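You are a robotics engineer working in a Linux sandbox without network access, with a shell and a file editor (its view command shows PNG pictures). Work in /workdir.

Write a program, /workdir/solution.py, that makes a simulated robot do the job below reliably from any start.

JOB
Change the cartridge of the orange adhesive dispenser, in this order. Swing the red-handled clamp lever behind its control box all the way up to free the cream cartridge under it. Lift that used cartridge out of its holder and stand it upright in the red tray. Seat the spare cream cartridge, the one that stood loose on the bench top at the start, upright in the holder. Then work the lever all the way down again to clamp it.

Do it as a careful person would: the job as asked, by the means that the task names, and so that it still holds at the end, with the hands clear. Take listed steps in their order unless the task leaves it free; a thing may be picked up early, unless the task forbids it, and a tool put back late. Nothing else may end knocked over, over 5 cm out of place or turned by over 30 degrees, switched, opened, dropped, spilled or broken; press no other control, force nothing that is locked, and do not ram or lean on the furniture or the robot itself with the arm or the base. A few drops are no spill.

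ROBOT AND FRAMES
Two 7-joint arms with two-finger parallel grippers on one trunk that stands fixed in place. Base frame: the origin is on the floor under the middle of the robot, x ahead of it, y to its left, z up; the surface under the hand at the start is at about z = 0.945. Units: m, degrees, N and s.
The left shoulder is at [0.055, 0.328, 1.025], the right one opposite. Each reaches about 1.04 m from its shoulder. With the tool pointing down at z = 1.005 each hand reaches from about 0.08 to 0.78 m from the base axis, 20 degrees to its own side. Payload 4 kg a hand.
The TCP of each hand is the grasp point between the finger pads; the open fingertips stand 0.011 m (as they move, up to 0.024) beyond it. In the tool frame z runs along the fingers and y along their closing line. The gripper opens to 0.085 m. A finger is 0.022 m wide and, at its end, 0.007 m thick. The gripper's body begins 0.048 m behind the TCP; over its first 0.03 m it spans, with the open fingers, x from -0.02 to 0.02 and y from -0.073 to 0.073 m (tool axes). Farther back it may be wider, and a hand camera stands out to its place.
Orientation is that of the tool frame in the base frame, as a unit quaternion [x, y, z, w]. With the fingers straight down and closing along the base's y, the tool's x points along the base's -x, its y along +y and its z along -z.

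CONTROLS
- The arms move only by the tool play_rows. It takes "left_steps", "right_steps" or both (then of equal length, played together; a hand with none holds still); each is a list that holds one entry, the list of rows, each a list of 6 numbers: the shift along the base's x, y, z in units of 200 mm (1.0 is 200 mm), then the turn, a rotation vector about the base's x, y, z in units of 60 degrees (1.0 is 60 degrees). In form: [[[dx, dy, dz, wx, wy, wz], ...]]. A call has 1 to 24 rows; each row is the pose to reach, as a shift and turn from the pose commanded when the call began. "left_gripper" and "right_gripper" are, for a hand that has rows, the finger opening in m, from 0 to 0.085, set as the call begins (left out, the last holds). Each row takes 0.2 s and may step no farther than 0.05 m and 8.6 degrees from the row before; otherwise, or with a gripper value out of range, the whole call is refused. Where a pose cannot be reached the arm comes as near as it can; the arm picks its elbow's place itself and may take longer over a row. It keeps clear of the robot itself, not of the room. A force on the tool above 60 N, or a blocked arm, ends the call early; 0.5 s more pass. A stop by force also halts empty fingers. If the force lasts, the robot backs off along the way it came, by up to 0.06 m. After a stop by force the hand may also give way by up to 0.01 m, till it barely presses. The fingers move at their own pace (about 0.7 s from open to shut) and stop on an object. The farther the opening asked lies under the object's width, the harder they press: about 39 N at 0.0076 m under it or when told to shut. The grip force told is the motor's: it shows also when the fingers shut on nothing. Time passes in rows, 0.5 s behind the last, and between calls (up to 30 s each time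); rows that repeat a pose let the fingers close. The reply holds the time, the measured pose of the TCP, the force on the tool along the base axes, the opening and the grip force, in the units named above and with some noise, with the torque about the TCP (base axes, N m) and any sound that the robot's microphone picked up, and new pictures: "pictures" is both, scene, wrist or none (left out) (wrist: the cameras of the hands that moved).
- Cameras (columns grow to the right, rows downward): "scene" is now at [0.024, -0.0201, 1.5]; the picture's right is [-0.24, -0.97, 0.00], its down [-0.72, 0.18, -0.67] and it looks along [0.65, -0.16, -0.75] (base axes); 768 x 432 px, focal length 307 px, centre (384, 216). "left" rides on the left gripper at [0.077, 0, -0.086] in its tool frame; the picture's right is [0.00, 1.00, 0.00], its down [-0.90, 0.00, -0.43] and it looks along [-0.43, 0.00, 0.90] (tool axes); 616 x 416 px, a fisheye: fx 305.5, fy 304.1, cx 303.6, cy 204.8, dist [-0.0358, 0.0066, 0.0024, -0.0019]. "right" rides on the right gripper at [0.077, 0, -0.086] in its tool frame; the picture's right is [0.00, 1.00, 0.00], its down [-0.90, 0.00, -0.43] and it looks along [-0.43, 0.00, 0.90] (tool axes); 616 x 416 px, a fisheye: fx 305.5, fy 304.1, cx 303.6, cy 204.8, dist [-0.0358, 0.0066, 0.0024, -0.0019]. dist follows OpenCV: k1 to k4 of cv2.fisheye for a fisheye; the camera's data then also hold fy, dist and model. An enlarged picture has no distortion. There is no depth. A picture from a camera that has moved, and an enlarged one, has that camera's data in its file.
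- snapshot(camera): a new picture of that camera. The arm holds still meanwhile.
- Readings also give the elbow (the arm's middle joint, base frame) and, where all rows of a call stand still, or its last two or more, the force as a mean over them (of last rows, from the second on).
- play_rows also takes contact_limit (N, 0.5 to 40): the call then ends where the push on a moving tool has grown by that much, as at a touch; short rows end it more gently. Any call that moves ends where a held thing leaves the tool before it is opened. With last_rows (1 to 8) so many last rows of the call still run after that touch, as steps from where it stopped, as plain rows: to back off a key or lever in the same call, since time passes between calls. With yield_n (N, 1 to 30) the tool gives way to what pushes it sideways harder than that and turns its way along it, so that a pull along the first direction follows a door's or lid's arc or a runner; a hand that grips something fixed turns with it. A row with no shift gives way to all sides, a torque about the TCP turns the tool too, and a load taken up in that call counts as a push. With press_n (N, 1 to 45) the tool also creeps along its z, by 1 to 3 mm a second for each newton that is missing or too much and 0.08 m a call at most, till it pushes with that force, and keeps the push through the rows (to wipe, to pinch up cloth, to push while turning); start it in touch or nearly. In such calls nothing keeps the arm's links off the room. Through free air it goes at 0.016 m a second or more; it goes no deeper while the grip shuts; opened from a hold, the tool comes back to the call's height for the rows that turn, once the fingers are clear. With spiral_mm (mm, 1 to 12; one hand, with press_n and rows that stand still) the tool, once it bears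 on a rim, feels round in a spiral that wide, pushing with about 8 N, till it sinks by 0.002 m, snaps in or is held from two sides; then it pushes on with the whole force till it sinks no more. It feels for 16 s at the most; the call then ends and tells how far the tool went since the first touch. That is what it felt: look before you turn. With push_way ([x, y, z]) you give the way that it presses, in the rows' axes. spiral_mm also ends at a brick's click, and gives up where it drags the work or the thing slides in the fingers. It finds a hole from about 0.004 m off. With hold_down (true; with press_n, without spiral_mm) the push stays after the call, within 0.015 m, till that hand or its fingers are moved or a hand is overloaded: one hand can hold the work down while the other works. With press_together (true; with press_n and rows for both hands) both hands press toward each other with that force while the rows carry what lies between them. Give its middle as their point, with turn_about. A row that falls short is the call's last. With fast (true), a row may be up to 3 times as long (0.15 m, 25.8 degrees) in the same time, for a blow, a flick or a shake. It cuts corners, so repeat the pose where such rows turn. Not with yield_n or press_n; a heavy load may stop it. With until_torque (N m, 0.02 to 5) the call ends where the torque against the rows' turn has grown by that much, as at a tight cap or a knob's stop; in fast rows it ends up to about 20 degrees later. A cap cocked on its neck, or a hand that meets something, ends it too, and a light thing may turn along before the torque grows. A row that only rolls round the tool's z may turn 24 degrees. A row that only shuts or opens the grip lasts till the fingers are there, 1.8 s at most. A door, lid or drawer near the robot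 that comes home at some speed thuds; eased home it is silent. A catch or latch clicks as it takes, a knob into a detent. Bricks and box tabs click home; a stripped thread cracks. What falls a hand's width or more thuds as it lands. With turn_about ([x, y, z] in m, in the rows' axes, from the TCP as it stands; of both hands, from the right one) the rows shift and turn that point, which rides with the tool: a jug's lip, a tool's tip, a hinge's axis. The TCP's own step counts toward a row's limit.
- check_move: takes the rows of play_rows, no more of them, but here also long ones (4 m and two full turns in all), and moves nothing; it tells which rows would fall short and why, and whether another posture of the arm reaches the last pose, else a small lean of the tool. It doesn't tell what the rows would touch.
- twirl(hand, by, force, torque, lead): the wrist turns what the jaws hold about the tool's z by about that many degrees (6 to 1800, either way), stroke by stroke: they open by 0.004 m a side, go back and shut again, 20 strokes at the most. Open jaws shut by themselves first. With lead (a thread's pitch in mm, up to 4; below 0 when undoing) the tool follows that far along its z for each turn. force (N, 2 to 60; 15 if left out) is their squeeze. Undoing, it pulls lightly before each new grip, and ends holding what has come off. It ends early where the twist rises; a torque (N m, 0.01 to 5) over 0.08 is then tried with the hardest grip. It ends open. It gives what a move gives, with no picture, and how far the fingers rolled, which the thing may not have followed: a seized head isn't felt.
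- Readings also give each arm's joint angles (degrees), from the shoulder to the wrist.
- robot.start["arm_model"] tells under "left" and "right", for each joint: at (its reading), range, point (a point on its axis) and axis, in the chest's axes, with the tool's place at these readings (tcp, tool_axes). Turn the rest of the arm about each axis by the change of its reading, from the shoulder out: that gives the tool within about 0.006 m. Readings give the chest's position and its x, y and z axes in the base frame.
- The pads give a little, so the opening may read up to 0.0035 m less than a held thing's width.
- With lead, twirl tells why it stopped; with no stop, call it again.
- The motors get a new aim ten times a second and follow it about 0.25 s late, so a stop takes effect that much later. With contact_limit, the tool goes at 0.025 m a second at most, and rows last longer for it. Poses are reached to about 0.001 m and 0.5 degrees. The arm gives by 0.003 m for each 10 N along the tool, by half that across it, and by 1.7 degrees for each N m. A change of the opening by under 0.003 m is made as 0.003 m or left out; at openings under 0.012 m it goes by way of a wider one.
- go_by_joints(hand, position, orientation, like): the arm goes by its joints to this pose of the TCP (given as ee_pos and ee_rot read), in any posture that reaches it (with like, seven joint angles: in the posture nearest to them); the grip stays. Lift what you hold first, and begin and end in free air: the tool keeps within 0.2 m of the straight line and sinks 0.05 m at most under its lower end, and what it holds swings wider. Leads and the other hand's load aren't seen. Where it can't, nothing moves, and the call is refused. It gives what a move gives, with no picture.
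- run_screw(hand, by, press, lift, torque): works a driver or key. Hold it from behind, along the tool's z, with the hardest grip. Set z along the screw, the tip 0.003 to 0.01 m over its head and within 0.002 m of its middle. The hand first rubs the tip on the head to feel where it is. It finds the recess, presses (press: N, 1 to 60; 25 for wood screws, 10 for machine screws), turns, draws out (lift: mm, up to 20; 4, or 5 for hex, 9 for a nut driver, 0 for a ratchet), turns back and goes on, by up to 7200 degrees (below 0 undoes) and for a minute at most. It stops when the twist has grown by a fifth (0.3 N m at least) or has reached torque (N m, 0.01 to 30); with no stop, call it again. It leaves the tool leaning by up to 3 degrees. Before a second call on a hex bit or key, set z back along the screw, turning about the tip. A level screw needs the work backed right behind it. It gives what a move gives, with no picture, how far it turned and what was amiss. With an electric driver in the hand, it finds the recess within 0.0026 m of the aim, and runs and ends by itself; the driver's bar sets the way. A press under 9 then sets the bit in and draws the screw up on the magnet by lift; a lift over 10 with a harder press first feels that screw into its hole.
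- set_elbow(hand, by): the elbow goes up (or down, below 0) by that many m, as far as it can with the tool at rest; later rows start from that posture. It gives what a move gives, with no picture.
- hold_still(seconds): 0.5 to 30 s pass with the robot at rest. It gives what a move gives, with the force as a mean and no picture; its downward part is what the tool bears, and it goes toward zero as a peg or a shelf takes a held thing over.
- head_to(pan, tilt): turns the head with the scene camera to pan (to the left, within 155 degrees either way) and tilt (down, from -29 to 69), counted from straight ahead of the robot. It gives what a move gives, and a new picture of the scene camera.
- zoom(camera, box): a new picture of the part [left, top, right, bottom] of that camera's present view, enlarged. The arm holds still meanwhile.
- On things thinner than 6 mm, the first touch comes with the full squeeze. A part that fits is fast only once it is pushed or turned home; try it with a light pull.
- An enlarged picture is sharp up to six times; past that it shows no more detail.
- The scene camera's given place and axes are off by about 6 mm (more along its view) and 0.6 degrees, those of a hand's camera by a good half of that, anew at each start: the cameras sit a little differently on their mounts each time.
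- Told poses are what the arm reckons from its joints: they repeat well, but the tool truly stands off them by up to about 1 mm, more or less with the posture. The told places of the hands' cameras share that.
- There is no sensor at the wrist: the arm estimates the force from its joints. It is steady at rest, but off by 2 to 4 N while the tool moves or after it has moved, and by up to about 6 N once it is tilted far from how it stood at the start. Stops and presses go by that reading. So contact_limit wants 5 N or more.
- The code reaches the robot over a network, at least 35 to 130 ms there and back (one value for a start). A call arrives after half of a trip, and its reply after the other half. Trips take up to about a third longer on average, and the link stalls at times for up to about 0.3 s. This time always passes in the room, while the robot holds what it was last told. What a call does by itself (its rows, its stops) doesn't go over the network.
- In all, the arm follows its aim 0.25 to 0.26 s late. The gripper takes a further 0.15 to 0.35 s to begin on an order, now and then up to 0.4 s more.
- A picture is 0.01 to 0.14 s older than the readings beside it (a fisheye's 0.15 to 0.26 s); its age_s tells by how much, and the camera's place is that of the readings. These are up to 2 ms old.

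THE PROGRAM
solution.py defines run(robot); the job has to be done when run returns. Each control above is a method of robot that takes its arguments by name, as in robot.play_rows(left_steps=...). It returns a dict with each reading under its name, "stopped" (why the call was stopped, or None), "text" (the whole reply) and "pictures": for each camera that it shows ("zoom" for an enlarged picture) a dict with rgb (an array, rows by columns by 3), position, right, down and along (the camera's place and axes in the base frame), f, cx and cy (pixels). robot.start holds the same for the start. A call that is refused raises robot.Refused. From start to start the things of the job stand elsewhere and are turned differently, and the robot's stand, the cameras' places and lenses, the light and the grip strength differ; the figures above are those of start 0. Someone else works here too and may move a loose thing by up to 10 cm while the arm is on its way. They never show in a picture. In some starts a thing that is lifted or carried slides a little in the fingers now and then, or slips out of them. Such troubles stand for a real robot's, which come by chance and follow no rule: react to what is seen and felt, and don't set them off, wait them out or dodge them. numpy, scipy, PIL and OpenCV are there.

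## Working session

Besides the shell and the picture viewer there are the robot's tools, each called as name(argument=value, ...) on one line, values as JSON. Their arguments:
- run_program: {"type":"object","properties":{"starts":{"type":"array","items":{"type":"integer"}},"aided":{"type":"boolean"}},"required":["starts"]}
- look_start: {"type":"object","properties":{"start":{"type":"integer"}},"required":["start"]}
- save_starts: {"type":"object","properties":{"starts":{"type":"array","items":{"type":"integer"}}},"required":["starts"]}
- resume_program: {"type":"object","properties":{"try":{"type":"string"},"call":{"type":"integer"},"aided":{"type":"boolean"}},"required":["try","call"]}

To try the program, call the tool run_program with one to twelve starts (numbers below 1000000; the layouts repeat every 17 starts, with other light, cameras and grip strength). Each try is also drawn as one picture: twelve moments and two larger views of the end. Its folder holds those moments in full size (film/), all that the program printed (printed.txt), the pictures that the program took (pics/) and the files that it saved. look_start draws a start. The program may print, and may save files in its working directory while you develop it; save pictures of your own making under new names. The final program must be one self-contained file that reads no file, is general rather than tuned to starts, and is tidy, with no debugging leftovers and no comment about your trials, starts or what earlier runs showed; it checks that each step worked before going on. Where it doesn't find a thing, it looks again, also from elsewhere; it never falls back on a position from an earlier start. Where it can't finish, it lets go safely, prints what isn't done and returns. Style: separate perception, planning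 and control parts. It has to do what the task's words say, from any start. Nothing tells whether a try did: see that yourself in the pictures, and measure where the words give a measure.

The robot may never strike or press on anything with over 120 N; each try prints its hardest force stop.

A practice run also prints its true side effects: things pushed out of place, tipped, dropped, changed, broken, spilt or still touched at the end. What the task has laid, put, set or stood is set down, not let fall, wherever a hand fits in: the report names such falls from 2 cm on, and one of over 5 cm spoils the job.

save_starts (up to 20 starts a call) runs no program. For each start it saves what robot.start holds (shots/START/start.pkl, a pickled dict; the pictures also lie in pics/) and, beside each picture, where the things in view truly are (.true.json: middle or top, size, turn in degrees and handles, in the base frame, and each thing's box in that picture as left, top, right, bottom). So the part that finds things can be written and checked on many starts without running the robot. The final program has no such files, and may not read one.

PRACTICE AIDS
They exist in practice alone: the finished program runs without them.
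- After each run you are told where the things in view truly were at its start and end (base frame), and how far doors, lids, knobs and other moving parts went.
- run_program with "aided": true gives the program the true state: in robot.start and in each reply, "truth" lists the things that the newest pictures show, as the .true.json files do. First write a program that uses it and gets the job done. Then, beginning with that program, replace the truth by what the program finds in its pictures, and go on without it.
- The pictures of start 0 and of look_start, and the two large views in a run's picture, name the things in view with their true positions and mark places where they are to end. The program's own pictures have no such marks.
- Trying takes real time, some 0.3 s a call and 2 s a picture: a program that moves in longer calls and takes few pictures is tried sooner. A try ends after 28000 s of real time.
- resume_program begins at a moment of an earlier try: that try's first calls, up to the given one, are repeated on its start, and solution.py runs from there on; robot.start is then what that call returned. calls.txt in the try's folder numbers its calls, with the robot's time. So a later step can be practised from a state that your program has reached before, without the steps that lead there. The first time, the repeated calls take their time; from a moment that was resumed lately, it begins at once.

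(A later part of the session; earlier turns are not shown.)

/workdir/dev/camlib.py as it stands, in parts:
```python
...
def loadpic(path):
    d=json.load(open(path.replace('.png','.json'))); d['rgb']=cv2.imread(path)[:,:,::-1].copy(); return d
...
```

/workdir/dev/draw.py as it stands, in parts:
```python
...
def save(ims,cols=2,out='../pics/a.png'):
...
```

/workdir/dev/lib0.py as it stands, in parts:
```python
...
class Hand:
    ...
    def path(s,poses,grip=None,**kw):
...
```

run_program(starts=[0,1,2,3,6,7,8,14], aided=true)

```text
start 0: the program ran to its end; ended at 163 s after 129 calls; force stops 0; side effects: none; picture: runs/005_start0/film.png
truly, at the start (base frame, m): adhesive coupling lever middle [0.644, -0.133, 1.05], turned to 100.1 degrees (shut 0.0, open 103.0); adhesive cartridge middle [0.66, -0.12, 0.953], turned -90.0 degrees; hold tray top [0.264, 0.093, 0.864], turned -167.0 degrees; adhesive cartridge middle [0.363, -0.163, 0.932], turned 44.0 degrees; adhesive holder top [0.66, -0.12, 0.88], turned -90.0 degrees; curing plate heat dial middle [0.309, -0.38, 0.902], turned to -0.0 degrees (shut 0.0, open 180.0); adhesive dispenser dose button middle [0.42, -0.175, 0.915], slid to -0.0 (shut 0.0, open 0.005); adhesive dispenser power switch middle [0.419, -0.095, 0.908], turned to 90.0 degrees (shut 0.0, open 90.0); pleating machine crank middle [0.53, 0.615, 1.026], turned to 0.0 degrees (shut 0.0, open 360.0); parts tray middle [0.264, 0.093, 0.88], turned -167.0 degrees; adhesive turntable middle [0.56, 0.07, 0.929], turned to 0.0 degrees (shut 0.0, open 360.0); pleating roller carriage middle [0.53, 0.63, 0.938], slid to -0.0 (shut 0.0, open 0.012); pleating roller middle [0.53, 0.63, 0.938], turned to 0.0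 degrees (shut 0.0, open 360.0); filter end cap middle [0.29, -0.649, 0.867], turned 90.0 degrees; pleat pack middle [0.491, -0.691, 0.915], turned 90.0 degrees
truly, at the end (base frame, m): adhesive coupling lever middle [0.644, -0.133, 1.05], turned to 100.1 degrees (shut 0.0, open 103.0); adhesive cartridge middle [0.265, 0.093, 0.936], turned -75.0 degrees; hold tray top [0.264, 0.093, 0.864], turned -167.0 degrees; adhesive cartridge middle [0.661, -0.119, 0.952], turned 90.0 degrees; adhesive holder top [0.66, -0.12, 0.88], turned -90.0 degrees; adhesive dispenser dose button middle [0.42, -0.175, 0.915], slid to -0.0 (shut 0.0, open 0.005); adhesive dispenser power switch middle [0.419, -0.095, 0.908], turned to 90.0 degrees (shut 0.0, open 90.0); adhesive turntable middle [0.56, 0.07, 0.929], turned to 0.0 degrees (shut 0.0, open 360.0); curing plate heat dial middle [0.309, -0.38, 0.902], turned to -0.0 degrees (shut 0.0, open 180.0); pleating machine crank middle [0.53, 0.615, 1.026], turned to 0.0 degrees (shut 0.0, open 360.0)
truly, parts that move: adhesive coupling lever turns from 0 (shut) to 103 (open) degrees: 100.1 at the start, -0 to 100.1 on the way, 100.1 at the end; curing plate heat dial turns from 0 (shut) to 180 (open) degrees: -0 at the start, -0 to -0 on the way, -0 at the end; adhesive dispenser dose button slides from 0 (shut) to 5 (open) mm: -0 at the start, -0 to -0 on the way, -0 at the end; adhesive dispenser power switch turns from 0 (shut) to 90 (open) degrees: 90 at the start, 90 to 90 on the way, 90 at the end; pleating machine crank turns from 0 (shut) to 360 (open) degrees: 0 at the start, 0 to 0 on the way, 0 at the end; adhesive turntable turns from 0 (shut) to 360 (open) degrees: 0 at the start, 0 to 0 on the way, 0 at the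 end; pleating roller carriage slides from 0 (shut) to 12 (open) mm: -0 at the start, -0 to -0 on the way, -0 at the end; pleating roller turns from 0 (shut) to 360 (open) degrees: 0 at the start, 0 to 0 on the way, 0 at the end

start 1: the program ran to its end; ended at 166 s after 129 calls; force stops 0; side effects: none; picture: runs/005_start1/film.png
truly, at the start (base frame, m): adhesive coupling lever middle [0.644, -0.083, 1.05], turned to 100.1 degrees (shut 0.0, open 103.0); adhesive cartridge middle [0.66, -0.07, 0.953], turned -90.0 degrees; hold tray top [0.376, 0.28, 0.864], turned 160.0 degrees; adhesive cartridge middle [0.215, -0.108, 0.932], turned 39.0 degrees; adhesive holder top [0.66, -0.07, 0.88], turned -90.0 degrees; curing plate heat dial middle [0.309, -0.33, 0.902], turned to -0.0 degrees (shut 0.0, open 180.0); parts tray middle [0.376, 0.28, 0.88], turned 160.0 degrees; adhesive dispenser dose button middle [0.42, -0.125, 0.915], slid to -0.0 (shut 0.0, open 0.005); adhesive turntable middle [0.56, 0.12, 0.929], turned to 0.0 degrees (shut 0.0, open 360.0); adhesive dispenser power switch middle [0.419, -0.045, 0.908], turned to 90.0 degrees (shut 0.0, open 90.0); pleating machine crank middle [0.53, 0.665, 1.026], turned to 0.0 degrees (shut 0.0, open 360.0); pleat pack middle [0.491, -0.641, 0.915], turned 90.0 degrees; pleating roller carriage middle [0.53, 0.68, 0.938], slid to -0.0 (shut 0.0, open 0.012); pleating roller middle [0.53, 0.68, 0.938], turned to 0.0 degrees (shut 0.0, open 360.0); filter end cap middle [0.238, -0.64, 0.867], turned 90.0 degrees
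truly, at the end (base frame, m): adhesive coupling lever middle [0.644, -0.083, 1.05], turned to 100.1 degrees (shut 0.0, open 103.0); adhesive cartridge middle [0.378, 0.28, 0.936], turned -75.0 degrees; hold tray top [0.376, 0.28, 0.864], turned 160.0 degrees; adhesive cartridge middle [0.661, -0.07, 0.952], turned 90.0 degrees; adhesive holder top [0.66, -0.07, 0.88], turned -90.0 degrees; adhesive dispenser dose button middle [0.42, -0.125, 0.915], slid to -0.0 (shut 0.0, open 0.005); adhesive dispenser power switch middle [0.419, -0.045, 0.908], turned to 90.0 degrees (shut 0.0, open 90.0); adhesive turntable middle [0.56, 0.12, 0.929], turned to 0.0 degrees (shut 0.0, open 360.0); curing plate heat dial middle [0.309, -0.33, 0.902], turned to -0.0 degrees (shut 0.0, open 180.0); pleating machine crank middle [0.53, 0.665, 1.026], turned to 0.0 degrees (shut 0.0, open 360.0)
truly, parts that move: adhesive coupling lever turns from 0 (shut) to 103 (open) degrees: 100.1 at the start, -0 to 100.1 on the way, 100.1 at the end; curing plate heat dial turns from 0 (shut) to 180 (open) degrees: -0 at the start, -0 to -0 on the way, -0 at the end; adhesive dispenser dose button slides from 0 (shut) to 5 (open) mm: -0 at the start, -0 to -0 on the way, -0 at the end; adhesive turntable turns from 0 (shut) to 360 (open) degrees: 0 at the start, 0 to 0 on the way, 0 at the end; adhesive dispenser power switch turns from 0 (shut) to 90 (open) degrees: 90 at the start, 90 to 90 on the way, 90 at the end; pleating machine crank turns from 0 (shut) to 360 (open) degrees: 0 at the start, 0 to 0 on the way, 0 at the end; pleating roller carriage slides from 0 (shut) to 12 (open) mm: -0 at the start, -0 to -0 on the way, -0 at the end; pleating roller turns from 0 (shut) to 360 (open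) degrees: 0 at the start, 0 to 0 on the way, 0 at the end

start 2: the program ran to its end; ended at 162 s after 129 calls; force stops 0; side effects: none; picture: runs/005_start2/film.png
truly, at the start (base frame, m): adhesive coupling lever middle [0.694, -0.083, 1.05], turned to 100.1 degrees (shut 0.0, open 103.0); adhesive cartridge middle [0.71, -0.07, 0.953], turned -90.0 degrees; hold tray top [0.319, 0.179, 0.864], turned -154.0 degrees; adhesive cartridge middle [0.414, -0.148, 0.932], turned -112.0 degrees; adhesive holder top [0.71, -0.07, 0.88], turned -90.0 degrees; curing plate heat dial middle [0.359, -0.33, 0.902], turned to -0.0 degrees (shut 0.0, open 180.0); parts tray middle [0.319, 0.179, 0.88], turned -154.0 degrees; adhesive dispenser dose button middle [0.47, -0.125, 0.915], slid to -0.0 (shut 0.0, open 0.005); adhesive dispenser power switch middle [0.469, -0.045, 0.908], turned to 90.0 degrees (shut 0.0, open 90.0); adhesive turntable middle [0.61, 0.12, 0.929], turned to 0.0 degrees (shut 0.0, open 360.0); pleating machine crank middle [0.58, 0.665, 1.026], turned to 0.0 degrees (shut 0.0, open 360.0); pleat pack middle [0.541, -0.641, 0.915], turned 90.0 degrees; filter end cap middle [0.288, -0.64, 0.867], turned 90.0 degrees; pleating roller carriage middle [0.58, 0.68, 0.938], slid to -0.0 (shut 0.0, open 0.012); pleating roller middle [0.58, 0.68, 0.938], turned to 0.0 degrees (shut 0.0, open 360.0)
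truly, at the end (base frame, m): adhesive coupling lever middle [0.694, -0.083, 1.05], turned to 100.1 degrees (shut 0.0, open 103.0); adhesive cartridge middle [0.319, 0.179, 0.936], turned -75.0 degrees; hold tray top [0.319, 0.179, 0.864], turned -154.0 degrees; adhesive cartridge middle [0.711, -0.071, 0.952], turned -90.0 degrees; adhesive holder top [0.71, -0.07, 0.88], turned -90.0 degrees; adhesive dispenser dose button middle [0.47, -0.125, 0.915], slid to -0.0 (shut 0.0, open 0.005); adhesive dispenser power switch middle [0.469, -0.045, 0.908], turned to 90.0 degrees (shut 0.0, open 90.0); adhesive turntable middle [0.61, 0.12, 0.929], turned to 0.0 degrees (shut 0.0, open 360.0); curing plate heat dial middle [0.359, -0.33, 0.902], turned to -0.0 degrees (shut 0.0, open 180.0); pleating machine crank middle [0.58, 0.665, 1.026], turned to 0.0 degrees (shut 0.0, open 360.0)
truly, parts that move: adhesive coupling lever turns from 0 (shut) to 103 (open) degrees: 100.1 at the start, -0 to 100.2 on the way, 100.1 at the end; curing plate heat dial turns from 0 (shut) to 180 (open) degrees: -0 at the start, -0 to -0 on the way, -0 at the end; adhesive dispenser dose button slides from 0 (shut) to 5 (open) mm: -0 at the start, -0 to -0 on the way, -0 at the end; adhesive dispenser power switch turns from 0 (shut) to 90 (open) degrees: 90 at the start, 90 to 90 on the way, 90 at the end; adhesive turntable turns from 0 (shut) to 360 (open) degrees: 0 at the start, 0 to 0 on the way, 0 at the end; pleating machine crank turns from 0 (shut) to 360 (open) degrees: 0 at the start, 0 to 0 on the way, 0 at the end; pleating roller carriage slides from 0 (shut) to 12 (open) mm: -0 at the start, -0 to -0 on the way, -0 at the end; pleating roller turns from 0 (shut) to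 360 (open) degrees: 0 at the start, 0 to 0 on the way, 0 at the end

start 3: the program ran to its end; ended at 144 s after 129 calls; force stops 0; side effects: none; picture: runs/005_start3/film.png
truly, at the start (base frame, m): adhesive coupling lever middle [0.644, -0.083, 1.05], turned to 100.1 degrees (shut 0.0, open 103.0); adhesive cartridge middle [0.66, -0.07, 0.953], turned -90.0 degrees; hold tray top [0.262, 0.067, 0.864], turned -134.0 degrees; adhesive cartridge middle [0.343, -0.167, 0.932], turned 173.0 degrees; adhesive holder top [0.66, -0.07, 0.88], turned -90.0 degrees; curing plate heat dial middle [0.309, -0.33, 0.902], turned to -0.0 degrees (shut 0.0, open 180.0); adhesive dispenser dose button middle [0.42, -0.125, 0.915], slid to -0.0 (shut 0.0, open 0.005); adhesive turntable middle [0.56, 0.12, 0.929], turned to 0.0 degrees (shut 0.0, open 360.0); adhesive dispenser power switch middle [0.419, -0.045, 0.908], turned to 90.0 degrees (shut 0.0, open 90.0); pleating machine crank middle [0.53, 0.665, 1.026], turned to 0.0 degrees (shut 0.0, open 360.0); filter end cap middle [0.29, -0.604, 0.867], turned 90.0 degrees; parts tray middle [0.262, 0.067, 0.88], turned -134.0 degrees; pleat pack middle [0.491, -0.641, 0.915], turned 90.0 degrees; pleating roller middle [0.53, 0.68, 0.938], turned to 0.0 degrees (shut 0.0, open 360.0); pleating roller carriage middle [0.53, 0.68, 0.938], slid to -0.0 (shut 0.0, open 0.012)
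truly, at the end (base frame, m): adhesive coupling lever middle [0.644, -0.083, 1.05], turned to 100.1 degrees (shut 0.0, open 103.0); adhesive cartridge middle [0.262, 0.068, 0.936], turned -75.0 degrees; hold tray top [0.262, 0.067, 0.864], turned -134.0 degrees; adhesive cartridge middle [0.66, -0.07, 0.952], turned 180.0 degrees; adhesive holder top [0.66, -0.07, 0.88], turned -90.0 degrees; adhesive dispenser dose button middle [0.42, -0.125, 0.915], slid to -0.0 (shut 0.0, open 0.005); adhesive dispenser power switch middle [0.419, -0.045, 0.908], turned to 90.0 degrees (shut 0.0, open 90.0); adhesive turntable middle [0.56, 0.12, 0.929], turned to 0.0 degrees (shut 0.0, open 360.0); curing plate heat dial middle [0.309, -0.33, 0.902], turned to -0.0 degrees (shut 0.0, open 180.0); parts tray middle [0.262, 0.067, 0.88], turned -134.0 degrees; pleating machine crank middle [0.53, 0.665, 1.026], turned to 0.0 degrees (shut 0.0, open 360.0)
truly, parts that move: adhesive coupling lever turns from 0 (shut) to 103 (open) degrees: 100.1 at the start, -0 to 100.2 on the way, 100.1 at the end; curing plate heat dial turns from 0 (shut) to 180 (open) degrees: -0 at the start, -0 to -0 on the way, -0 at the end; adhesive dispenser dose button slides from 0 (shut) to 5 (open) mm: -0 at the start, -0 to -0 on the way, -0 at the end; adhesive turntable turns from 0 (shut) to 360 (open) degrees: 0 at the start, 0 to 0 on the way, 0 at the end; adhesive dispenser power switch turns from 0 (shut) to 90 (open) degrees: 90 at the start, 90 to 90 on the way, 90 at the end; pleating machine crank turns from 0 (shut) to 360 (open) degrees: 0 at the start, 0 to 0 on the way, 0 at the end; pleating roller turns from 0 (shut) to 360 (open) degrees: 0 at the start, 0 to 0 on the way,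 0 at the end; pleating roller carriage slides from 0 (shut) to 12 (open) mm: -0 at the start, -0 to -0 on the way, -0 at the end

start 6: the program ran to its end; ended at 129 s after 103 calls; force stops 0; side effects: none; picture: runs/005_start6/film.png
truly, at the start (base frame, m): adhesive coupling lever middle [0.644, -0.083, 1.05], turned to 100.1 degrees (shut 0.0, open 103.0); adhesive cartridge middle [0.66, -0.07, 0.953], turned -90.0 degrees; hold tray top [0.33, 0.213, 0.864], turned 52.0 degrees; adhesive cartridge middle [0.284, -0.099, 0.932], turned 45.0 degrees; adhesive holder top [0.66, -0.07, 0.88], turned -90.0 degrees; curing plate heat dial middle [0.309, -0.33, 0.902], turned to -0.0 degrees (shut 0.0, open 180.0); parts tray middle [0.33, 0.213, 0.88], turned 52.0 degrees; adhesive dispenser dose button middle [0.42, -0.125, 0.915], slid to -0.0 (shut 0.0, open 0.005); adhesive turntable middle [0.56, 0.12, 0.929], turned to 0.0 degrees (shut 0.0, open 360.0); adhesive dispenser power switch middle [0.419, -0.045, 0.908], turned to 90.0 degrees (shut 0.0, open 90.0); pleating machine crank middle [0.53, 0.665, 1.026], turned to 0.0 degrees (shut 0.0, open 360.0); pleat pack middle [0.491, -0.641, 0.915], turned 90.0 degrees; filter end cap middle [0.321, -0.64, 0.867], turned 90.0 degrees; pleating roller carriage middle [0.53, 0.68, 0.938], slid to -0.0 (shut 0.0, open 0.012); pleating roller middle [0.53, 0.68, 0.938], turned to 0.0 degrees (shut 0.0, open 360.0)
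truly, at the end (base frame, m): adhesive coupling lever middle [0.747, -0.083, 1.146], turned to -0.0 degrees (shut 0.0, open 103.0); adhesive cartridge middle [0.331, 0.213, 0.936], turned -76.0 degrees; hold tray top [0.33, 0.213, 0.864], turned 52.0 degrees; adhesive cartridge middle [0.248, -0.19, 0.888], turned -126.0 degrees; adhesive holder top [0.66, -0.07, 0.88], turned -90.0 degrees; adhesive dispenser dose button middle [0.42, -0.125, 0.915], slid to -0.0 (shut 0.0, open 0.005); adhesive dispenser power switch middle [0.419, -0.045, 0.908], turned to 90.0 degrees (shut 0.0, open 90.0); curing plate heat dial middle [0.309, -0.33, 0.902], turned to -0.0 degrees (shut 0.0, open 180.0); pleating machine crank middle [0.53, 0.665, 1.026], turned to 0.0 degrees (shut 0.0, open 360.0); adhesive turntable middle [0.56, 0.12, 0.929], turned to 0.0 degrees (shut 0.0, open 360.0)
truly, parts that move: adhesive coupling lever turns from 0 (shut) to 103 (open) degrees: 100.1 at the start, -0 to 100.1 on the way, -0 at the end; curing plate heat dial turns from 0 (shut) to 180 (open) degrees: -0 at the start, -0 to -0 on the way, -0 at the end; adhesive dispenser dose button slides from 0 (shut) to 5 (open) mm: -0 at the start, -0 to -0 on the way, -0 at the end; adhesive turntable turns from 0 (shut) to 360 (open) degrees: 0 at the start, 0 to 0 on the way, 0 at the end; adhesive dispenser power switch turns from 0 (shut) to 90 (open) degrees: 90 at the start, 90 to 90 on the way, 90 at the end; pleating machine crank turns from 0 (shut) to 360 (open) degrees: 0 at the start, 0 to 0 on the way, 0 at the end; pleating roller carriage slides from 0 (shut) to 12 (open) mm: -0 at the start, -0 to -0 on the way, -0 at the end; pleating roller turns from 0 (shut) to 360 (open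) degrees: 0 at the start, 0 to 0 on the way, 0 at the end
STOP lost at spare_mid

start 7: the program ran to its end; ended at 156 s after 129 calls; force stops 0; side effects: none; picture: runs/005_start7/film.png
truly, at the start (base frame, m): adhesive coupling lever middle [0.644, -0.033, 1.05], turned to 100.1 degrees (shut 0.0, open 103.0); adhesive cartridge middle [0.66, -0.02, 0.953], turned -90.0 degrees; hold tray top [0.25, 0.098, 0.864], turned -104.0 degrees; adhesive cartridge middle [0.374, -0.096, 0.932], turned -24.0 degrees; adhesive holder top [0.66, -0.02, 0.88], turned -90.0 degrees; curing plate heat dial middle [0.309, -0.28, 0.902], turned to -0.0 degrees (shut 0.0, open 180.0); adhesive turntable middle [0.56, 0.17, 0.929], turned to 0.0 degrees (shut 0.0, open 360.0); adhesive dispenser dose button middle [0.42, -0.075, 0.915], slid to -0.0 (shut 0.0, open 0.005); filter end cap middle [0.29, -0.545, 0.867], turned 90.0 degrees; pleat pack middle [0.491, -0.591, 0.915], turned 90.0 degrees; parts tray middle [0.25, 0.098, 0.88], turned -104.0 degrees; adhesive dispenser power switch middle [0.419, 0.005, 0.908], turned to 90.0 degrees (shut 0.0, open 90.0); pleating machine crank middle [0.53, 0.715, 1.026], turned to 0.0 degrees (shut 0.0, open 360.0); filter end cap middle [0.29, -0.67, 0.867], turned 90.0 degrees
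truly, at the end (base frame, m): adhesive coupling lever middle [0.644, -0.033, 1.05], turned to 100.1 degrees (shut 0.0, open 103.0); adhesive cartridge middle [0.249, 0.098, 0.936], turned -75.0 degrees; hold tray top [0.25, 0.098, 0.864], turned -104.0 degrees; adhesive cartridge middle [0.661, -0.019, 0.952], turned 0.0 degrees; adhesive holder top [0.66, -0.02, 0.88], turned -90.0 degrees; adhesive dispenser dose button middle [0.42, -0.075, 0.915], slid to -0.0 (shut 0.0, open 0.005); adhesive dispenser power switch middle [0.419, 0.005, 0.908], turned to 90.0 degrees (shut 0.0, open 90.0); adhesive turntable middle [0.56, 0.17, 0.929], turned to 0.0 degrees (shut 0.0, open 360.0); curing plate heat dial middle [0.309, -0.28, 0.902], turned to -0.0 degrees (shut 0.0, open 180.0); parts tray middle [0.25, 0.098, 0.88], turned -104.0 degrees; pleating machine crank middle [0.53, 0.715, 1.026], turned to 0.0 degrees (shut 0.0, open 360.0)
truly, parts that move: adhesive coupling lever turns from 0 (shut) to 103 (open) degrees: 100.1 at the start, -0 to 100.1 on the way, 100.1 at the end; curing plate heat dial turns from 0 (shut) to 180 (open) degrees: -0 at the start, -0 to -0 on the way, -0 at the end; adhesive turntable turns from 0 (shut) to 360 (open) degrees: 0 at the start, 0 to 0 on the way, 0 at the end; adhesive dispenser dose button slides from 0 (shut) to 5 (open) mm: -0 at the start, -0 to -0 on the way, -0 at the end; adhesive dispenser power switch turns from 0 (shut) to 90 (open) degrees: 90 at the start, 90 to 90 on the way, 90 at the end; pleating machine crank turns from 0 (shut) to 360 (open) degrees: 0 at the start, 0 to 0 on the way, 0 at the end

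start 8: the program ran to its end; ended at 78 s after 58 calls; force stops 0; side effects: none; picture: runs/005_start8/film.png
truly, at the start (base frame, m): adhesive coupling lever middle [0.644, -0.083, 1.05], turned to 100.1 degrees (shut 0.0, open 103.0); adhesive cartridge middle [0.66, -0.07, 0.953], turned -90.0 degrees; hold tray top [0.364, 0.308, 0.864], turned -66.0 degrees; adhesive cartridge middle [0.22, -0.107, 0.932], turned 177.0 degrees; adhesive holder top [0.66, -0.07, 0.88], turned -90.0 degrees; curing plate heat dial middle [0.309, -0.33, 0.902], turned to -0.0 degrees (shut 0.0, open 180.0); parts tray middle [0.364, 0.308, 0.88], turned -66.0 degrees; adhesive dispenser dose button middle [0.42, -0.125, 0.915], slid to -0.0 (shut 0.0, open 0.005); adhesive turntable middle [0.56, 0.12, 0.929], turned to 0.0 degrees (shut 0.0, open 360.0); adhesive dispenser power switch middle [0.419, -0.045, 0.908], turned to 90.0 degrees (shut 0.0, open 90.0); pleating machine crank middle [0.53, 0.665, 1.026], turned to 0.0 degrees (shut 0.0, open 360.0); filter end cap middle [0.29, -0.6, 0.867], turned 90.0 degrees; pleat pack middle [0.491, -0.641, 0.915], turned 90.0 degrees; pleating roller middle [0.53, 0.68, 0.938], turned to 0.0 degrees (shut 0.0, open 360.0); pleating roller carriage middle [0.53, 0.68, 0.938], slid to -0.0 (shut 0.0, open 0.012)
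truly, at the end (base frame, m): adhesive coupling lever middle [0.747, -0.083, 1.146], turned to -0.0 degrees (shut 0.0, open 103.0); adhesive cartridge middle [0.661, -0.069, 0.952], turned -88.0 degrees; hold tray top [0.364, 0.308, 0.864], turned -66.0 degrees; adhesive cartridge middle [0.22, -0.107, 0.932], turned 177.0 degrees; adhesive holder top [0.66, -0.07, 0.88], turned -90.0 degrees; adhesive turntable middle [0.56, 0.12, 0.929], turned to 0.0 degrees (shut 0.0, open 360.0); adhesive dispenser dose button middle [0.42, -0.125, 0.915], slid to -0.0 (shut 0.0, open 0.005); adhesive dispenser power switch middle [0.419, -0.045, 0.908], turned to 90.0 degrees (shut 0.0, open 90.0); pleating machine crank middle [0.53, 0.665, 1.026], turned to 0.0 degrees (shut 0.0, open 360.0)
truly, parts that move: adhesive coupling lever turns from 0 (shut) to 103 (open) degrees: 100.1 at the start, -0 to 100.1 on the way, -0 at the end; curing plate heat dial turns from 0 (shut) to 180 (open) degrees: -0 at the start, -0 to -0 on the way, -0 at the end; adhesive dispenser dose button slides from 0 (shut) to 5 (open) mm: -0 at the start, -0 to -0 on the way, -0 at the end; adhesive turntable turns from 0 (shut) to 360 (open) degrees: 0 at the start, 0 to 0 on the way, 0 at the end; adhesive dispenser power switch turns from 0 (shut) to 90 (open) degrees: 90 at the start, 90 to 90 on the way, 90 at the end; pleating machine crank turns from 0 (shut) to 360 (open) degrees: 0 at the start, 0 to 0 on the way, 0 at the end; pleating roller turns from 0 (shut) to 360 (open) degrees: 0 at the start, 0 to 0 on the way, 0 at the end; pleating roller carriage slides from 0 (shut) to 12 (open) mm: -0 at the start, -0 to -0 on the way, -0 at the end
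STOP lost at used_lift

start 14: the program ran to its end; ended at 152 s after 129 calls; force stops 0; side effects: none; picture: runs/005_start14/film.png
truly, at the start (base frame, m): adhesive coupling lever middle [0.694, -0.083, 1.05], turned to 100.1 degrees (shut 0.0, open 103.0); adhesive cartridge middle [0.71, -0.07, 0.953], turned -90.0 degrees; hold tray top [0.297, 0.006, 0.864], turned 11.0 degrees; adhesive cartridge middle [0.383, -0.164, 0.932], turned -144.0 degrees; adhesive holder top [0.71, -0.07, 0.88], turned -90.0 degrees; curing plate heat dial middle [0.359, -0.33, 0.902], turned to -0.0 degrees (shut 0.0, open 180.0); adhesive dispenser dose button middle [0.47, -0.125, 0.915], slid to -0.0 (shut 0.0, open 0.005); adhesive dispenser power switch middle [0.469, -0.045, 0.908], turned to 90.0 degrees (shut 0.0, open 90.0); adhesive turntable middle [0.61, 0.12, 0.929], turned to 0.0 degrees (shut 0.0, open 360.0); pleating machine crank middle [0.58, 0.665, 1.026], turned to 0.0 degrees (shut 0.0, open 360.0); pleat pack middle [0.541, -0.641, 0.915], turned 90.0 degrees; filter end cap middle [0.28, -0.64, 0.867], turned 90.0 degrees; parts tray middle [0.297, 0.006, 0.88], turned 11.0 degrees; pleating roller carriage middle [0.58, 0.68, 0.938], slid to -0.0 (shut 0.0, open 0.012); pleating roller middle [0.58, 0.68, 0.938], turned to 0.0 degrees (shut 0.0, open 360.0)
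truly, at the end (base frame, m): adhesive coupling lever middle [0.694, -0.083, 1.05], turned to 100.1 degrees (shut 0.0, open 103.0); adhesive cartridge middle [0.296, 0.006, 0.936], turned -75.0 degrees; hold tray top [0.297, 0.006, 0.864], turned 11.0 degrees; adhesive cartridge middle [0.71, -0.07, 0.952], turned -90.0 degrees; adhesive holder top [0.71, -0.07, 0.88], turned -90.0 degrees; adhesive dispenser dose button middle [0.47, -0.125, 0.915], slid to -0.0 (shut 0.0, open 0.005); adhesive dispenser power switch middle [0.469, -0.045, 0.908], turned to 90.0 degrees (shut 0.0, open 90.0); adhesive turntable middle [0.61, 0.12, 0.929], turned to 0.0 degrees (shut 0.0, open 360.0); curing plate heat dial middle [0.359, -0.33, 0.902], turned to -0.0 degrees (shut 0.0, open 180.0); parts tray middle [0.297, 0.006, 0.88], turned 11.0 degrees; pleating machine crank middle [0.58, 0.665, 1.026], turned to 0.0 degrees (shut 0.0, open 360.0)
truly, parts that move: adhesive coupling lever turns from 0 (shut) to 103 (open) degrees: 100.1 at the start, -0 to 100.2 on the way, 100.1 at the end; curing plate heat dial turns from 0 (shut) to 180 (open) degrees: -0 at the start, -0 to -0 on the way, -0 at the end; adhesive dispenser dose button slides from 0 (shut) to 5 (open) mm: -0 at the start, -0 to -0 on the way, -0 at the end; adhesive dispenser power switch turns from 0 (shut) to 90 (open) degrees: 90 at the start, 90 to 90 on the way, 90 at the end; adhesive turntable turns from 0 (shut) to 360 (open) degrees: 0 at the start, 0 to 0 on the way, 0 at the end; pleating machine crank turns from 0 (shut) to 360 (open) degrees: 0 at the start, 0 to 0 on the way, 0 at the end; pleating roller carriage slides from 0 (shut) to 12 (open) mm: -0 at the start, -0 to -0 on the way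, -0 at the end; pleating roller turns from 0 (shut) to 360 (open) degrees: 0 at the start, 0 to 0 on the way, 0 at the end
```

```bash
cd /workdir/runs; f(){ sed 's/stop None None//; s/M \[[^]]*\]//; s/q \[[^]]*\]//; s/array//' | cut -c1-330; }; tail -12 005_start6/out.txt | f; echo; tail -8 005_start8/out.txt | f; echo; grep -E '^(up|dn|grip)' 005_start0/out.txt | f | cut -c1-110; grep -hE '^(upend|dnend)' 005_*/out.txt | f| cut -c1-110; for s in 0 1 2 3 7 14; do echo $s $(grep -E '^(used|spare)_' 005_start$s/out.txt | sed 's/.*, *\([-0-9. ]*\)\]), \([0-9]*\),.*/\1:\2/'); done; grep '!!' 005*/out.txt | f
```

```text
{'name': 'adhesive cartridge', 'centre': [0.284, -0.099, 0.932], 'size': [0.056, 0.056, 0.145], 'yaw': 45.0, 'tilt': 0, 'foot_top_z': [0.86, 1.005]}
{'name': 'adhesive cartridge', 'centre': [0.284, -0.099, 0.932], 'size': [0.056, 0.056, 0.145], 'yaw': 45.0, 'tilt': 0, 'foot_top_z': [0.86, 1.005]}
at t 114.2 p [ 0.2844 -0.0988  0.9638] F [-1.7, -0.4, 5.3]  w 0.0851 0.0  
spare_grip w 0.0592 (([-0.0002, -0.0007, -0.0001]), 0, 44.0)
spare_lift w 0.0592 (([ 0.0007, -0.0001, -0.0006]), 1, 44.0)
spare_high w 0.0592 (([-0.0004, -0.0008, -0.0005]), 0, 45.0)
!!over[ 0.59  -0.07   1.164] t 125.2 p [ 0.38   -0.0899  1.164 ] F [-1.9, -0.3, 0.2]  w 0.0281 1.6  stop stopped in row 3 (right hand): the held thing left the tool; the commanded pose is now the measured one None

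spare_mid w 0.0281 (([-0.132 , -0.1001, -0.2445]), 90, -126.0)
lost t 125.2 p [ 0.38   -0.0899  1.164 ] F [-1.9, -0.3, 0.2]  w 0.0281 1.6  stop stopped in row 3 (right hand): the held thing left the tool; the commanded pose is now the measured one None
[{'name': 'adhesive cartridge', 'centre': [0.331, 0.213, 0.936], 'size': [0.056, 0.056, 0.145], 'yaw': -76.0, 'tilt': 0, 'foot_top_z': [0.864, 1.009]}, {'name': 'adhesive cartridge', 'centre': [0.248, -0.19, 0.888], 'size': [0.056, 0.056, 0.145], 'yaw': -126.0, 'tilt': 90, 'foot_top_z': [0.86, 0.916]}]
STOP lost at spare_mid

at t 67.6 p [ 0.6602 -0.0711  0.9838] F [-0.4, 0.3, 0.4]  w 0.0851 0.2  
used_grip w 0.0588 (([ 0.0002, -0.0004, -0.0013]), 0, -90.0)
!!lift[ 0.66  -0.07   1.044] t 74.2 p [ 0.6596 -0.0704  1.0437] F [1.9, 1.3, -0.9]  w 0.0241 44.0  stop stopped in row 5 (right hand): the held thing left the tool; the commanded pose is now the measured one None

used_lift w 0.0241 (([-0.0026, -0.0006, -0.0592]), 0, -91.0)
lost t 74.2 p [ 0.6596 -0.0704  1.0437] F [1.9, 1.3, -0.9]  w 0.0241 44.0  stop stopped in row 5 (right hand): the held thing left the tool; the commanded pose is now the measured one None
[{'name': 'adhesive cartridge', 'centre': [0.661, -0.069, 0.952], 'size': [0.056, 0.056, 0.145], 'yaw': -88.0, 'tilt': 0, 'foot_top_z': [0.88, 1.025]}, {'name': 'adhesive cartridge', 'centre': [0.22, -0.107, 0.932], 'size': [0.056, 0.056, 0.145], 'yaw': 177.0, 'tilt': 0, 'foot_top_z': [0.86, 1.005]}]
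STOP lost at used_lift

grip t 47.0 p [ 0.5948 -0.1706  1.0591] F [-0.8, 3.8, 3.7]  w 0.023 0.0  
up15 t 48.3 p [ 0.5957 -0.1691  1.0951] F [-1.1, 1.5, -1.4]  w 0.0237 2.3  
up30 t 49.5 p [ 0.6134 -0.1697  1.1276] F [-2.6, 2.0, -1.1]  w 0.0237 1.4  
up45 t 50.7 p [ 0.6354 -0.1713  1.1565] F [-0.6, 2.9, 1.5]  w 0.0237 1.0  
up60 t 51.9 p [ 0.6624 -0.1697  1.1774] F [1.7, 1.9, 1.5]  w 0.023 0.5  
up75 t 53.1 p [ 0.695  -0.17    1.1919] F [1.2, 3.0, 2.0]  w 0.023 0.3  
up90 t 54.3 p [ 0.7314 -0.1698  1.1963] F [0.1, 2.3, 1.9]  w 0.023 0.1  
upend t 56.8 p [ 0.7628 -0.1686  1.1887] F [2.3, 1.5, 1.7]  w 0.0237 0.8  stop stopped in row 9 (right hand): 
grip t 146.4 p [ 0.7542 -0.17    1.1946] F [1.9, 1.4, 1.9]  w 0.023 0.1  
dn85 t 148.4 p [ 0.719  -0.1702  1.1951] F [2.7, 1.6, 1.8]  w 0.0237 0.0  
dn70 t 149.6 p [ 0.684  -0.1699  1.1889] F [3.8, 4.3, 0.0]  w 0.0237 0.2  
dn55 t 150.8 p [ 0.6516 -0.1705  1.1712] F [3.4, 1.6, 1.7]  w 0.0237 0.5  
dn40 t 152.0 p [ 0.6261 -0.1696  1.1474] F [1.5, 1.3, 1.3]  w 0.0237 0.9  
dn25 t 153.2 p [ 0.6067 -0.1706  1.1181] F [-0.2, 1.0, 3.5]  w 0.0237 0.5  
dn10 t 154.4 p [ 0.596  -0.1701  1.0819] F [3.3, 1.9, 1.3]  w 0.0237 0.5  
dnend t 157.1 p [ 0.5974 -0.1696  1.0516] F [5.2, 1.4, 3.9]  w 0.0237 1.1  stop stopped in row 9 (right hand):
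upend t 56.8 p [ 0.7628 -0.1686  1.1887] F [2.3, 1.5, 1.7]  w 0.0237 0.8  stop stopped in row 9 (right hand): 
dnend t 157.1 p [ 0.5974 -0.1696  1.0516] F [5.2, 1.4, 3.9]  w 0.0237 1.1  stop stopped in row 9 (right hand):
upend t 55.1 p [ 0.7657 -0.1184  1.1864] F [-2.3, 0.1, -1.9]  w 0.0237 0.9  stop stopped in row 9 (right hand)
dnend t 160.4 p [ 0.5991 -0.1198  1.0503] F [0.8, -0.1, 3.9]  w 0.0237 0.9  stop stopped in row 9 (right hand)
upend t 45.3 p [ 0.8132 -0.1196  1.1888] F [-0.7, -0.5, 1.6]  w 0.0238 0.6  stop stopped in row 9 (right hand)
dnend t 146.3 p [ 0.6489 -0.1197  1.0491] F [4.4, -0.3, 11.4]  w 0.0248 5.1  
upend t 57.7 p [ 0.8126 -0.1199  1.1895] F [-1.0, 0.1, -2.4]  w 0.0239 1.1  stop stopped in row 9 (right hand)
dnend t 155.7 p [ 0.6483 -0.1194  1.0491] F [3.4, 0.4, 9.7]  w 0.0251 4.4  
upend t 41.1 p [ 0.7647 -0.1173  1.1875] F [-1.6, -1.4, -1.3]  w 0.0236 1.0  stop stopped in row 9 (right hand
dnend t 138.1 p [ 0.5987 -0.1191  1.0489] F [3.6, -0.5, 8.0]  w 0.0256 4.5  
upend t 55.3 p [ 0.7621 -0.1183  1.1895] F [-3.4, 1.9, -1.9]  w 0.0241 1.9  stop stopped in row 9 (right hand)
upend t 54.1 p [ 0.7635 -0.0687  1.1888] F [2.0, -0.3, 1.0]  w 0.0235 0.6  stop stopped in row 9 (right hand):
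dnend t 149.5 p [ 0.5989 -0.0689  1.0507] F [4.7, 1.6, 2.2]  w 0.0235 0.4  stop stopped in row 9 (right hand):
upend t 53.5 p [ 0.7617 -0.1194  1.1903] F [-2.4, 0.7, -2.8]  w 0.0235 2.3  stop stopped in row 9 (right hand)
0 -0.0008:0 -0.0006:0 -0.0007:0 -0.0019:0 -0.0013:0 -0.0008:0 -0.001 :0 0.0002:0 -0.0006:0 -0.0007:0 -0.0007:0 -0.0006:0 -0. :0
1 -0.0004:0 -0.0009:0 -0.0009:0 -0.0058:2 -0.0055:2 -0.0122:0 -0.0158:1 -0.0003:0 -0.0014:0 -0.0003:0 -0.0016:1 -0.0012:0 -0.0005:0
2 0.0004:0 0.0001:0 -0.0001:0 0.0001:0 0.0009:0 0.0003:0 0.0003:0 -0.0009:0 -0.0014:1 -0.0018:1 -0.0018:0 -0.002 :1 -0.0009:1
3 0.0005:0 -0.001 :0 -0.0009:0 -0.0013:0 -0.0008:0 -0.0011:0 -0.0005:0 -0.0006:0 -0.0017:0 -0.0018:0 -0.0006:0 -0.0012:0 -0.0007:0
7 0.0008:0 0.0002:0 0.0013:0 -0.0003:0 0.0005:0 0.0002:0 0.001 :0 -0.0007:0 -0.0016:0 -0.0014:1 -0.0013:0 -0.0012:0 -0.0007:0
14 0.0002:0 -0.0002:0 -0.0065:1 -0.0065:1 -0.0059:1 -0.0057:1 -0.006 :1 -0.0003:0 -0.007 :1 -0.0066:1 -0.0146:1 -0.0146:1 -0.0132:0
005_start14/out.txt:!!back[ 0.597 -0.12   1.111] t 149.9 p [ 0.594  -0.1209  1.1031] F [-0.3, 0.1, 2.5]  w 0.0457 0.0  
005_start2/out.txt:!!back[ 0.597 -0.12   1.111] t 159.1 p [ 0.5929 -0.1198  1.103 ] F [0.8, -0.8, 1.2]  w 0.0448 0.3  
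005_start3/out.txt:!!back[ 0.547 -0.12   1.111] t 141.2 p [ 0.5437 -0.1212  1.1038] F [1.1, -0.2, -1.6]  w 0.0448 0.0  
005_start6/out.txt:!!over[ 0.59  -0.07   1.164] t 125.2 p [ 0.38   -0.0899  1.164 ] F [-1.9, -0.3, 0.2]  w 0.0281 1.6  stop stopped in row 3 (right hand): the held thing left the tool; the commanded pose is now the measured one None
005_start8/out.txt:!!lift[ 0.66  -0.07   1.044] t 74.2 p [ 0.6596 -0.0704  1.0437] F [1.9, 1.3, -0.9]  w 0.0241 44.0  stop stopped in row 5 (right hand): the held thing left the tool; the commanded pose is now the measured one None
```

```bash
cd /workdir/runs; for d in 004* 005*; do f=$d/out.txt; [ -f $f ] || f=$d/printed.txt; echo $d $(grep -E '^(used|spare)_(grip|high)' $f | awk '{print $3}') $(grep -E '^at' $f | tail -2 | sed 's/.*F \(\[[^]]*\]\).*/\1/') $(grep -E '^tray' $f | sed 's/.* w //; s/q.*//'); done
cd /workdir/dev; cat > data.py <<'EOF'
import pickle,glob,cv2,numpy as np
def loadlog(d):
    L=pickle.load(open(d+'/log.pkl','rb'))
    for e in L: e['pic']['rgb']=cv2.imdecode(e['pic'].pop('png'),1)
    return L
def get(L,tag): return [e for e in L if e['tag']==tag][-1]
EOF
python3 - <<'EOF'
from data import *; from draw import save
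a=loadlog('../runs/005_start6');b=loadlog('../runs/005_start8');c=loadlog('../runs/005_start0')
ims=[get(a,'spare_at'),get(a,'spare_grip'),get(a,'spare_high'),get(b,'used_at'),get(b,'used_grip'),get(c,'used_grip')]
save([cv2.resize(e['pic']['rgb'][190:,150:460],None,fx=1.8,fy=1.8,interpolation=cv2.INTER_CUBIC) for e in ims],3)
EOF
```

```text
004_start15 0.0561 0.0561 0.0561 0.0561 [-1.1, 0.3, -0.4] [-0.5, 1.2, 0.5] 0.0561 30.3
004_start4 0.0564 0.0564 0.0559 0.0559 [0.1, -0.7, 0.8] [-0.3, 0.2, 0.2] 0.0564 32.4
004_start5 0.0561 0.0561 0.0561 0.0561 [-0.8, 0.4, -0.2] [-0.4, 1.3, 0.9] 0.0561 21.7
005_start0 0.0579 0.0579 0.0592 0.0589 [1.9, 0.4, 1.8] [1.2, 2.0, 1.3] 0.0579 37.5
005_start1 0.0591 0.0591 0.0591 0.0591 [-1.0, -0.5, 1.3] [-0.4, 1.8, 2.0] 0.0559 42.7
005_start14 0.0605 0.0562 0.059 0.0562 [-1.4, -1.1, 2.1] [-0.1, 0.4, 0.2] 0.0562 34.4
005_start2 0.06 0.06 0.0589 0.0589 [-0.2, 0.5, 1.5] [1.4, 0.4, 1.9] 0.06 20.8
005_start3 0.06 0.0588 0.0588 0.0588 [-0.6, -0.6, -1.4] [-1.2, 1.8, -0.3] 0.0588 18.0
005_start6 0.0588 0.0588 0.0592 0.0592 [0.3, 0.9, 3.9] [-1.7, -0.4, 5.3] 0.0588 19.7
005_start7 0.0603 0.0603 0.0589 0.0589 [0.8, 0.3, 3.0] [2.1, 0.5, 1.4] 0.0603 34.7
005_start8 0.0588 [0.2, 1.0, 0.3] [-0.4, 0.3, 0.4]
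```

View /workdir/pics/a.png

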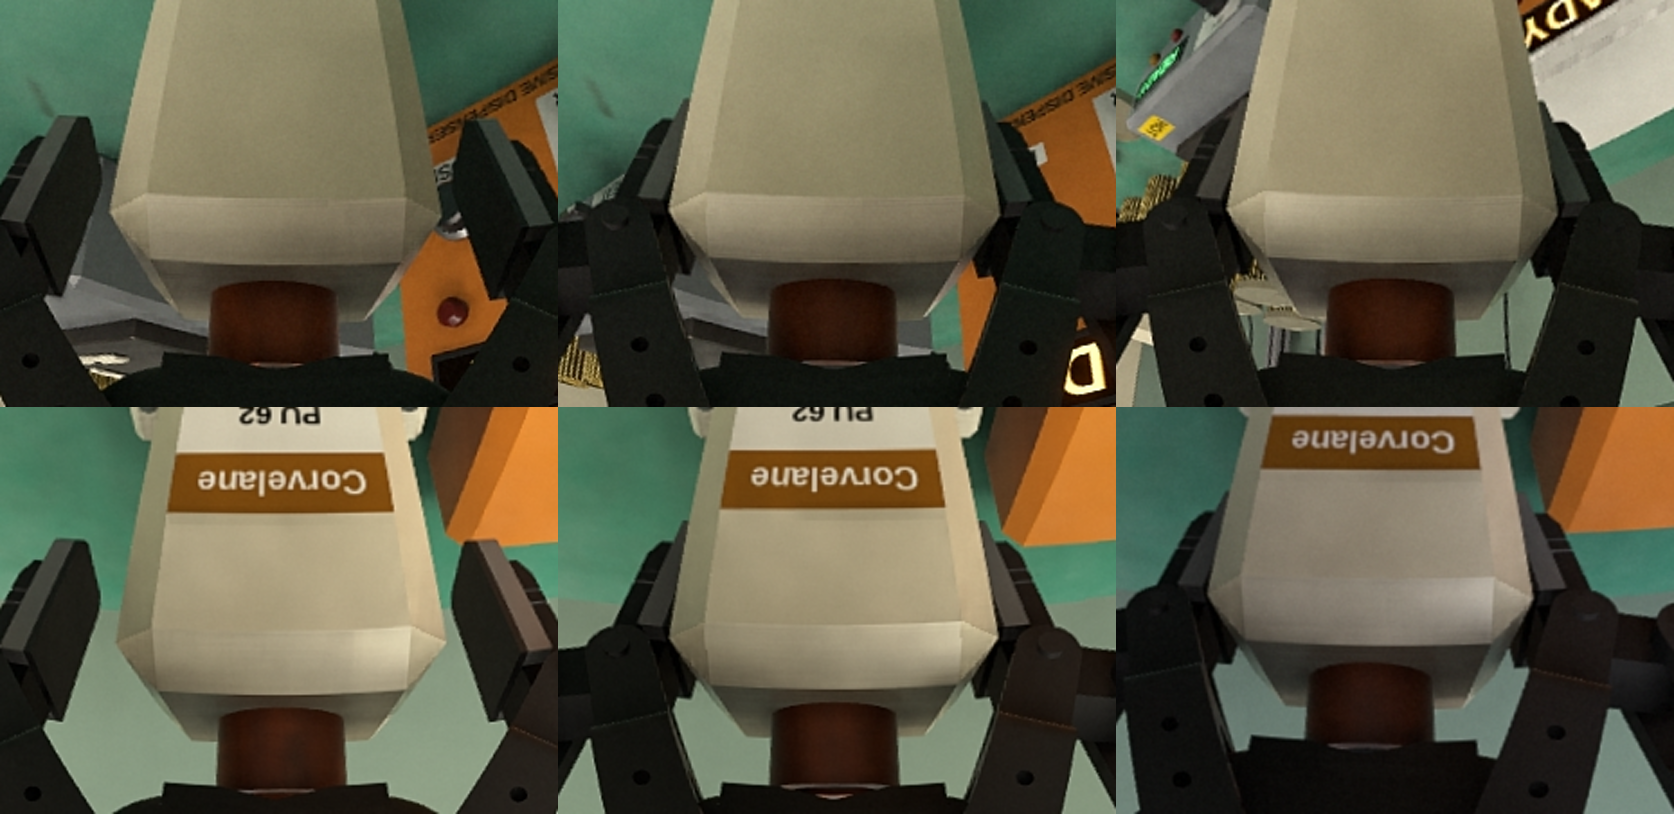

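```bash
cd /workdir/runs/003_start4/pics; python3 - <<'EOF'
import sys; sys.path.insert(0,'/workdir/dev')
from draw import *; from data import *
a=loadlog('/workdir/runs/005_start6')
ims=[loadpic('081_zoom.png')['rgb'][:,120:500],loadpic('064_zoom.png')['rgb'][:,:],loadpic('074_zoom.png')['rgb'][:,60:560],get(a,'lost')['pic']['rgb'],get(a,'lever_up')['pic']['rgb']]
save(ims,3,'/workdir/pics/a.png')
EOF
```

```text
(no output)
```

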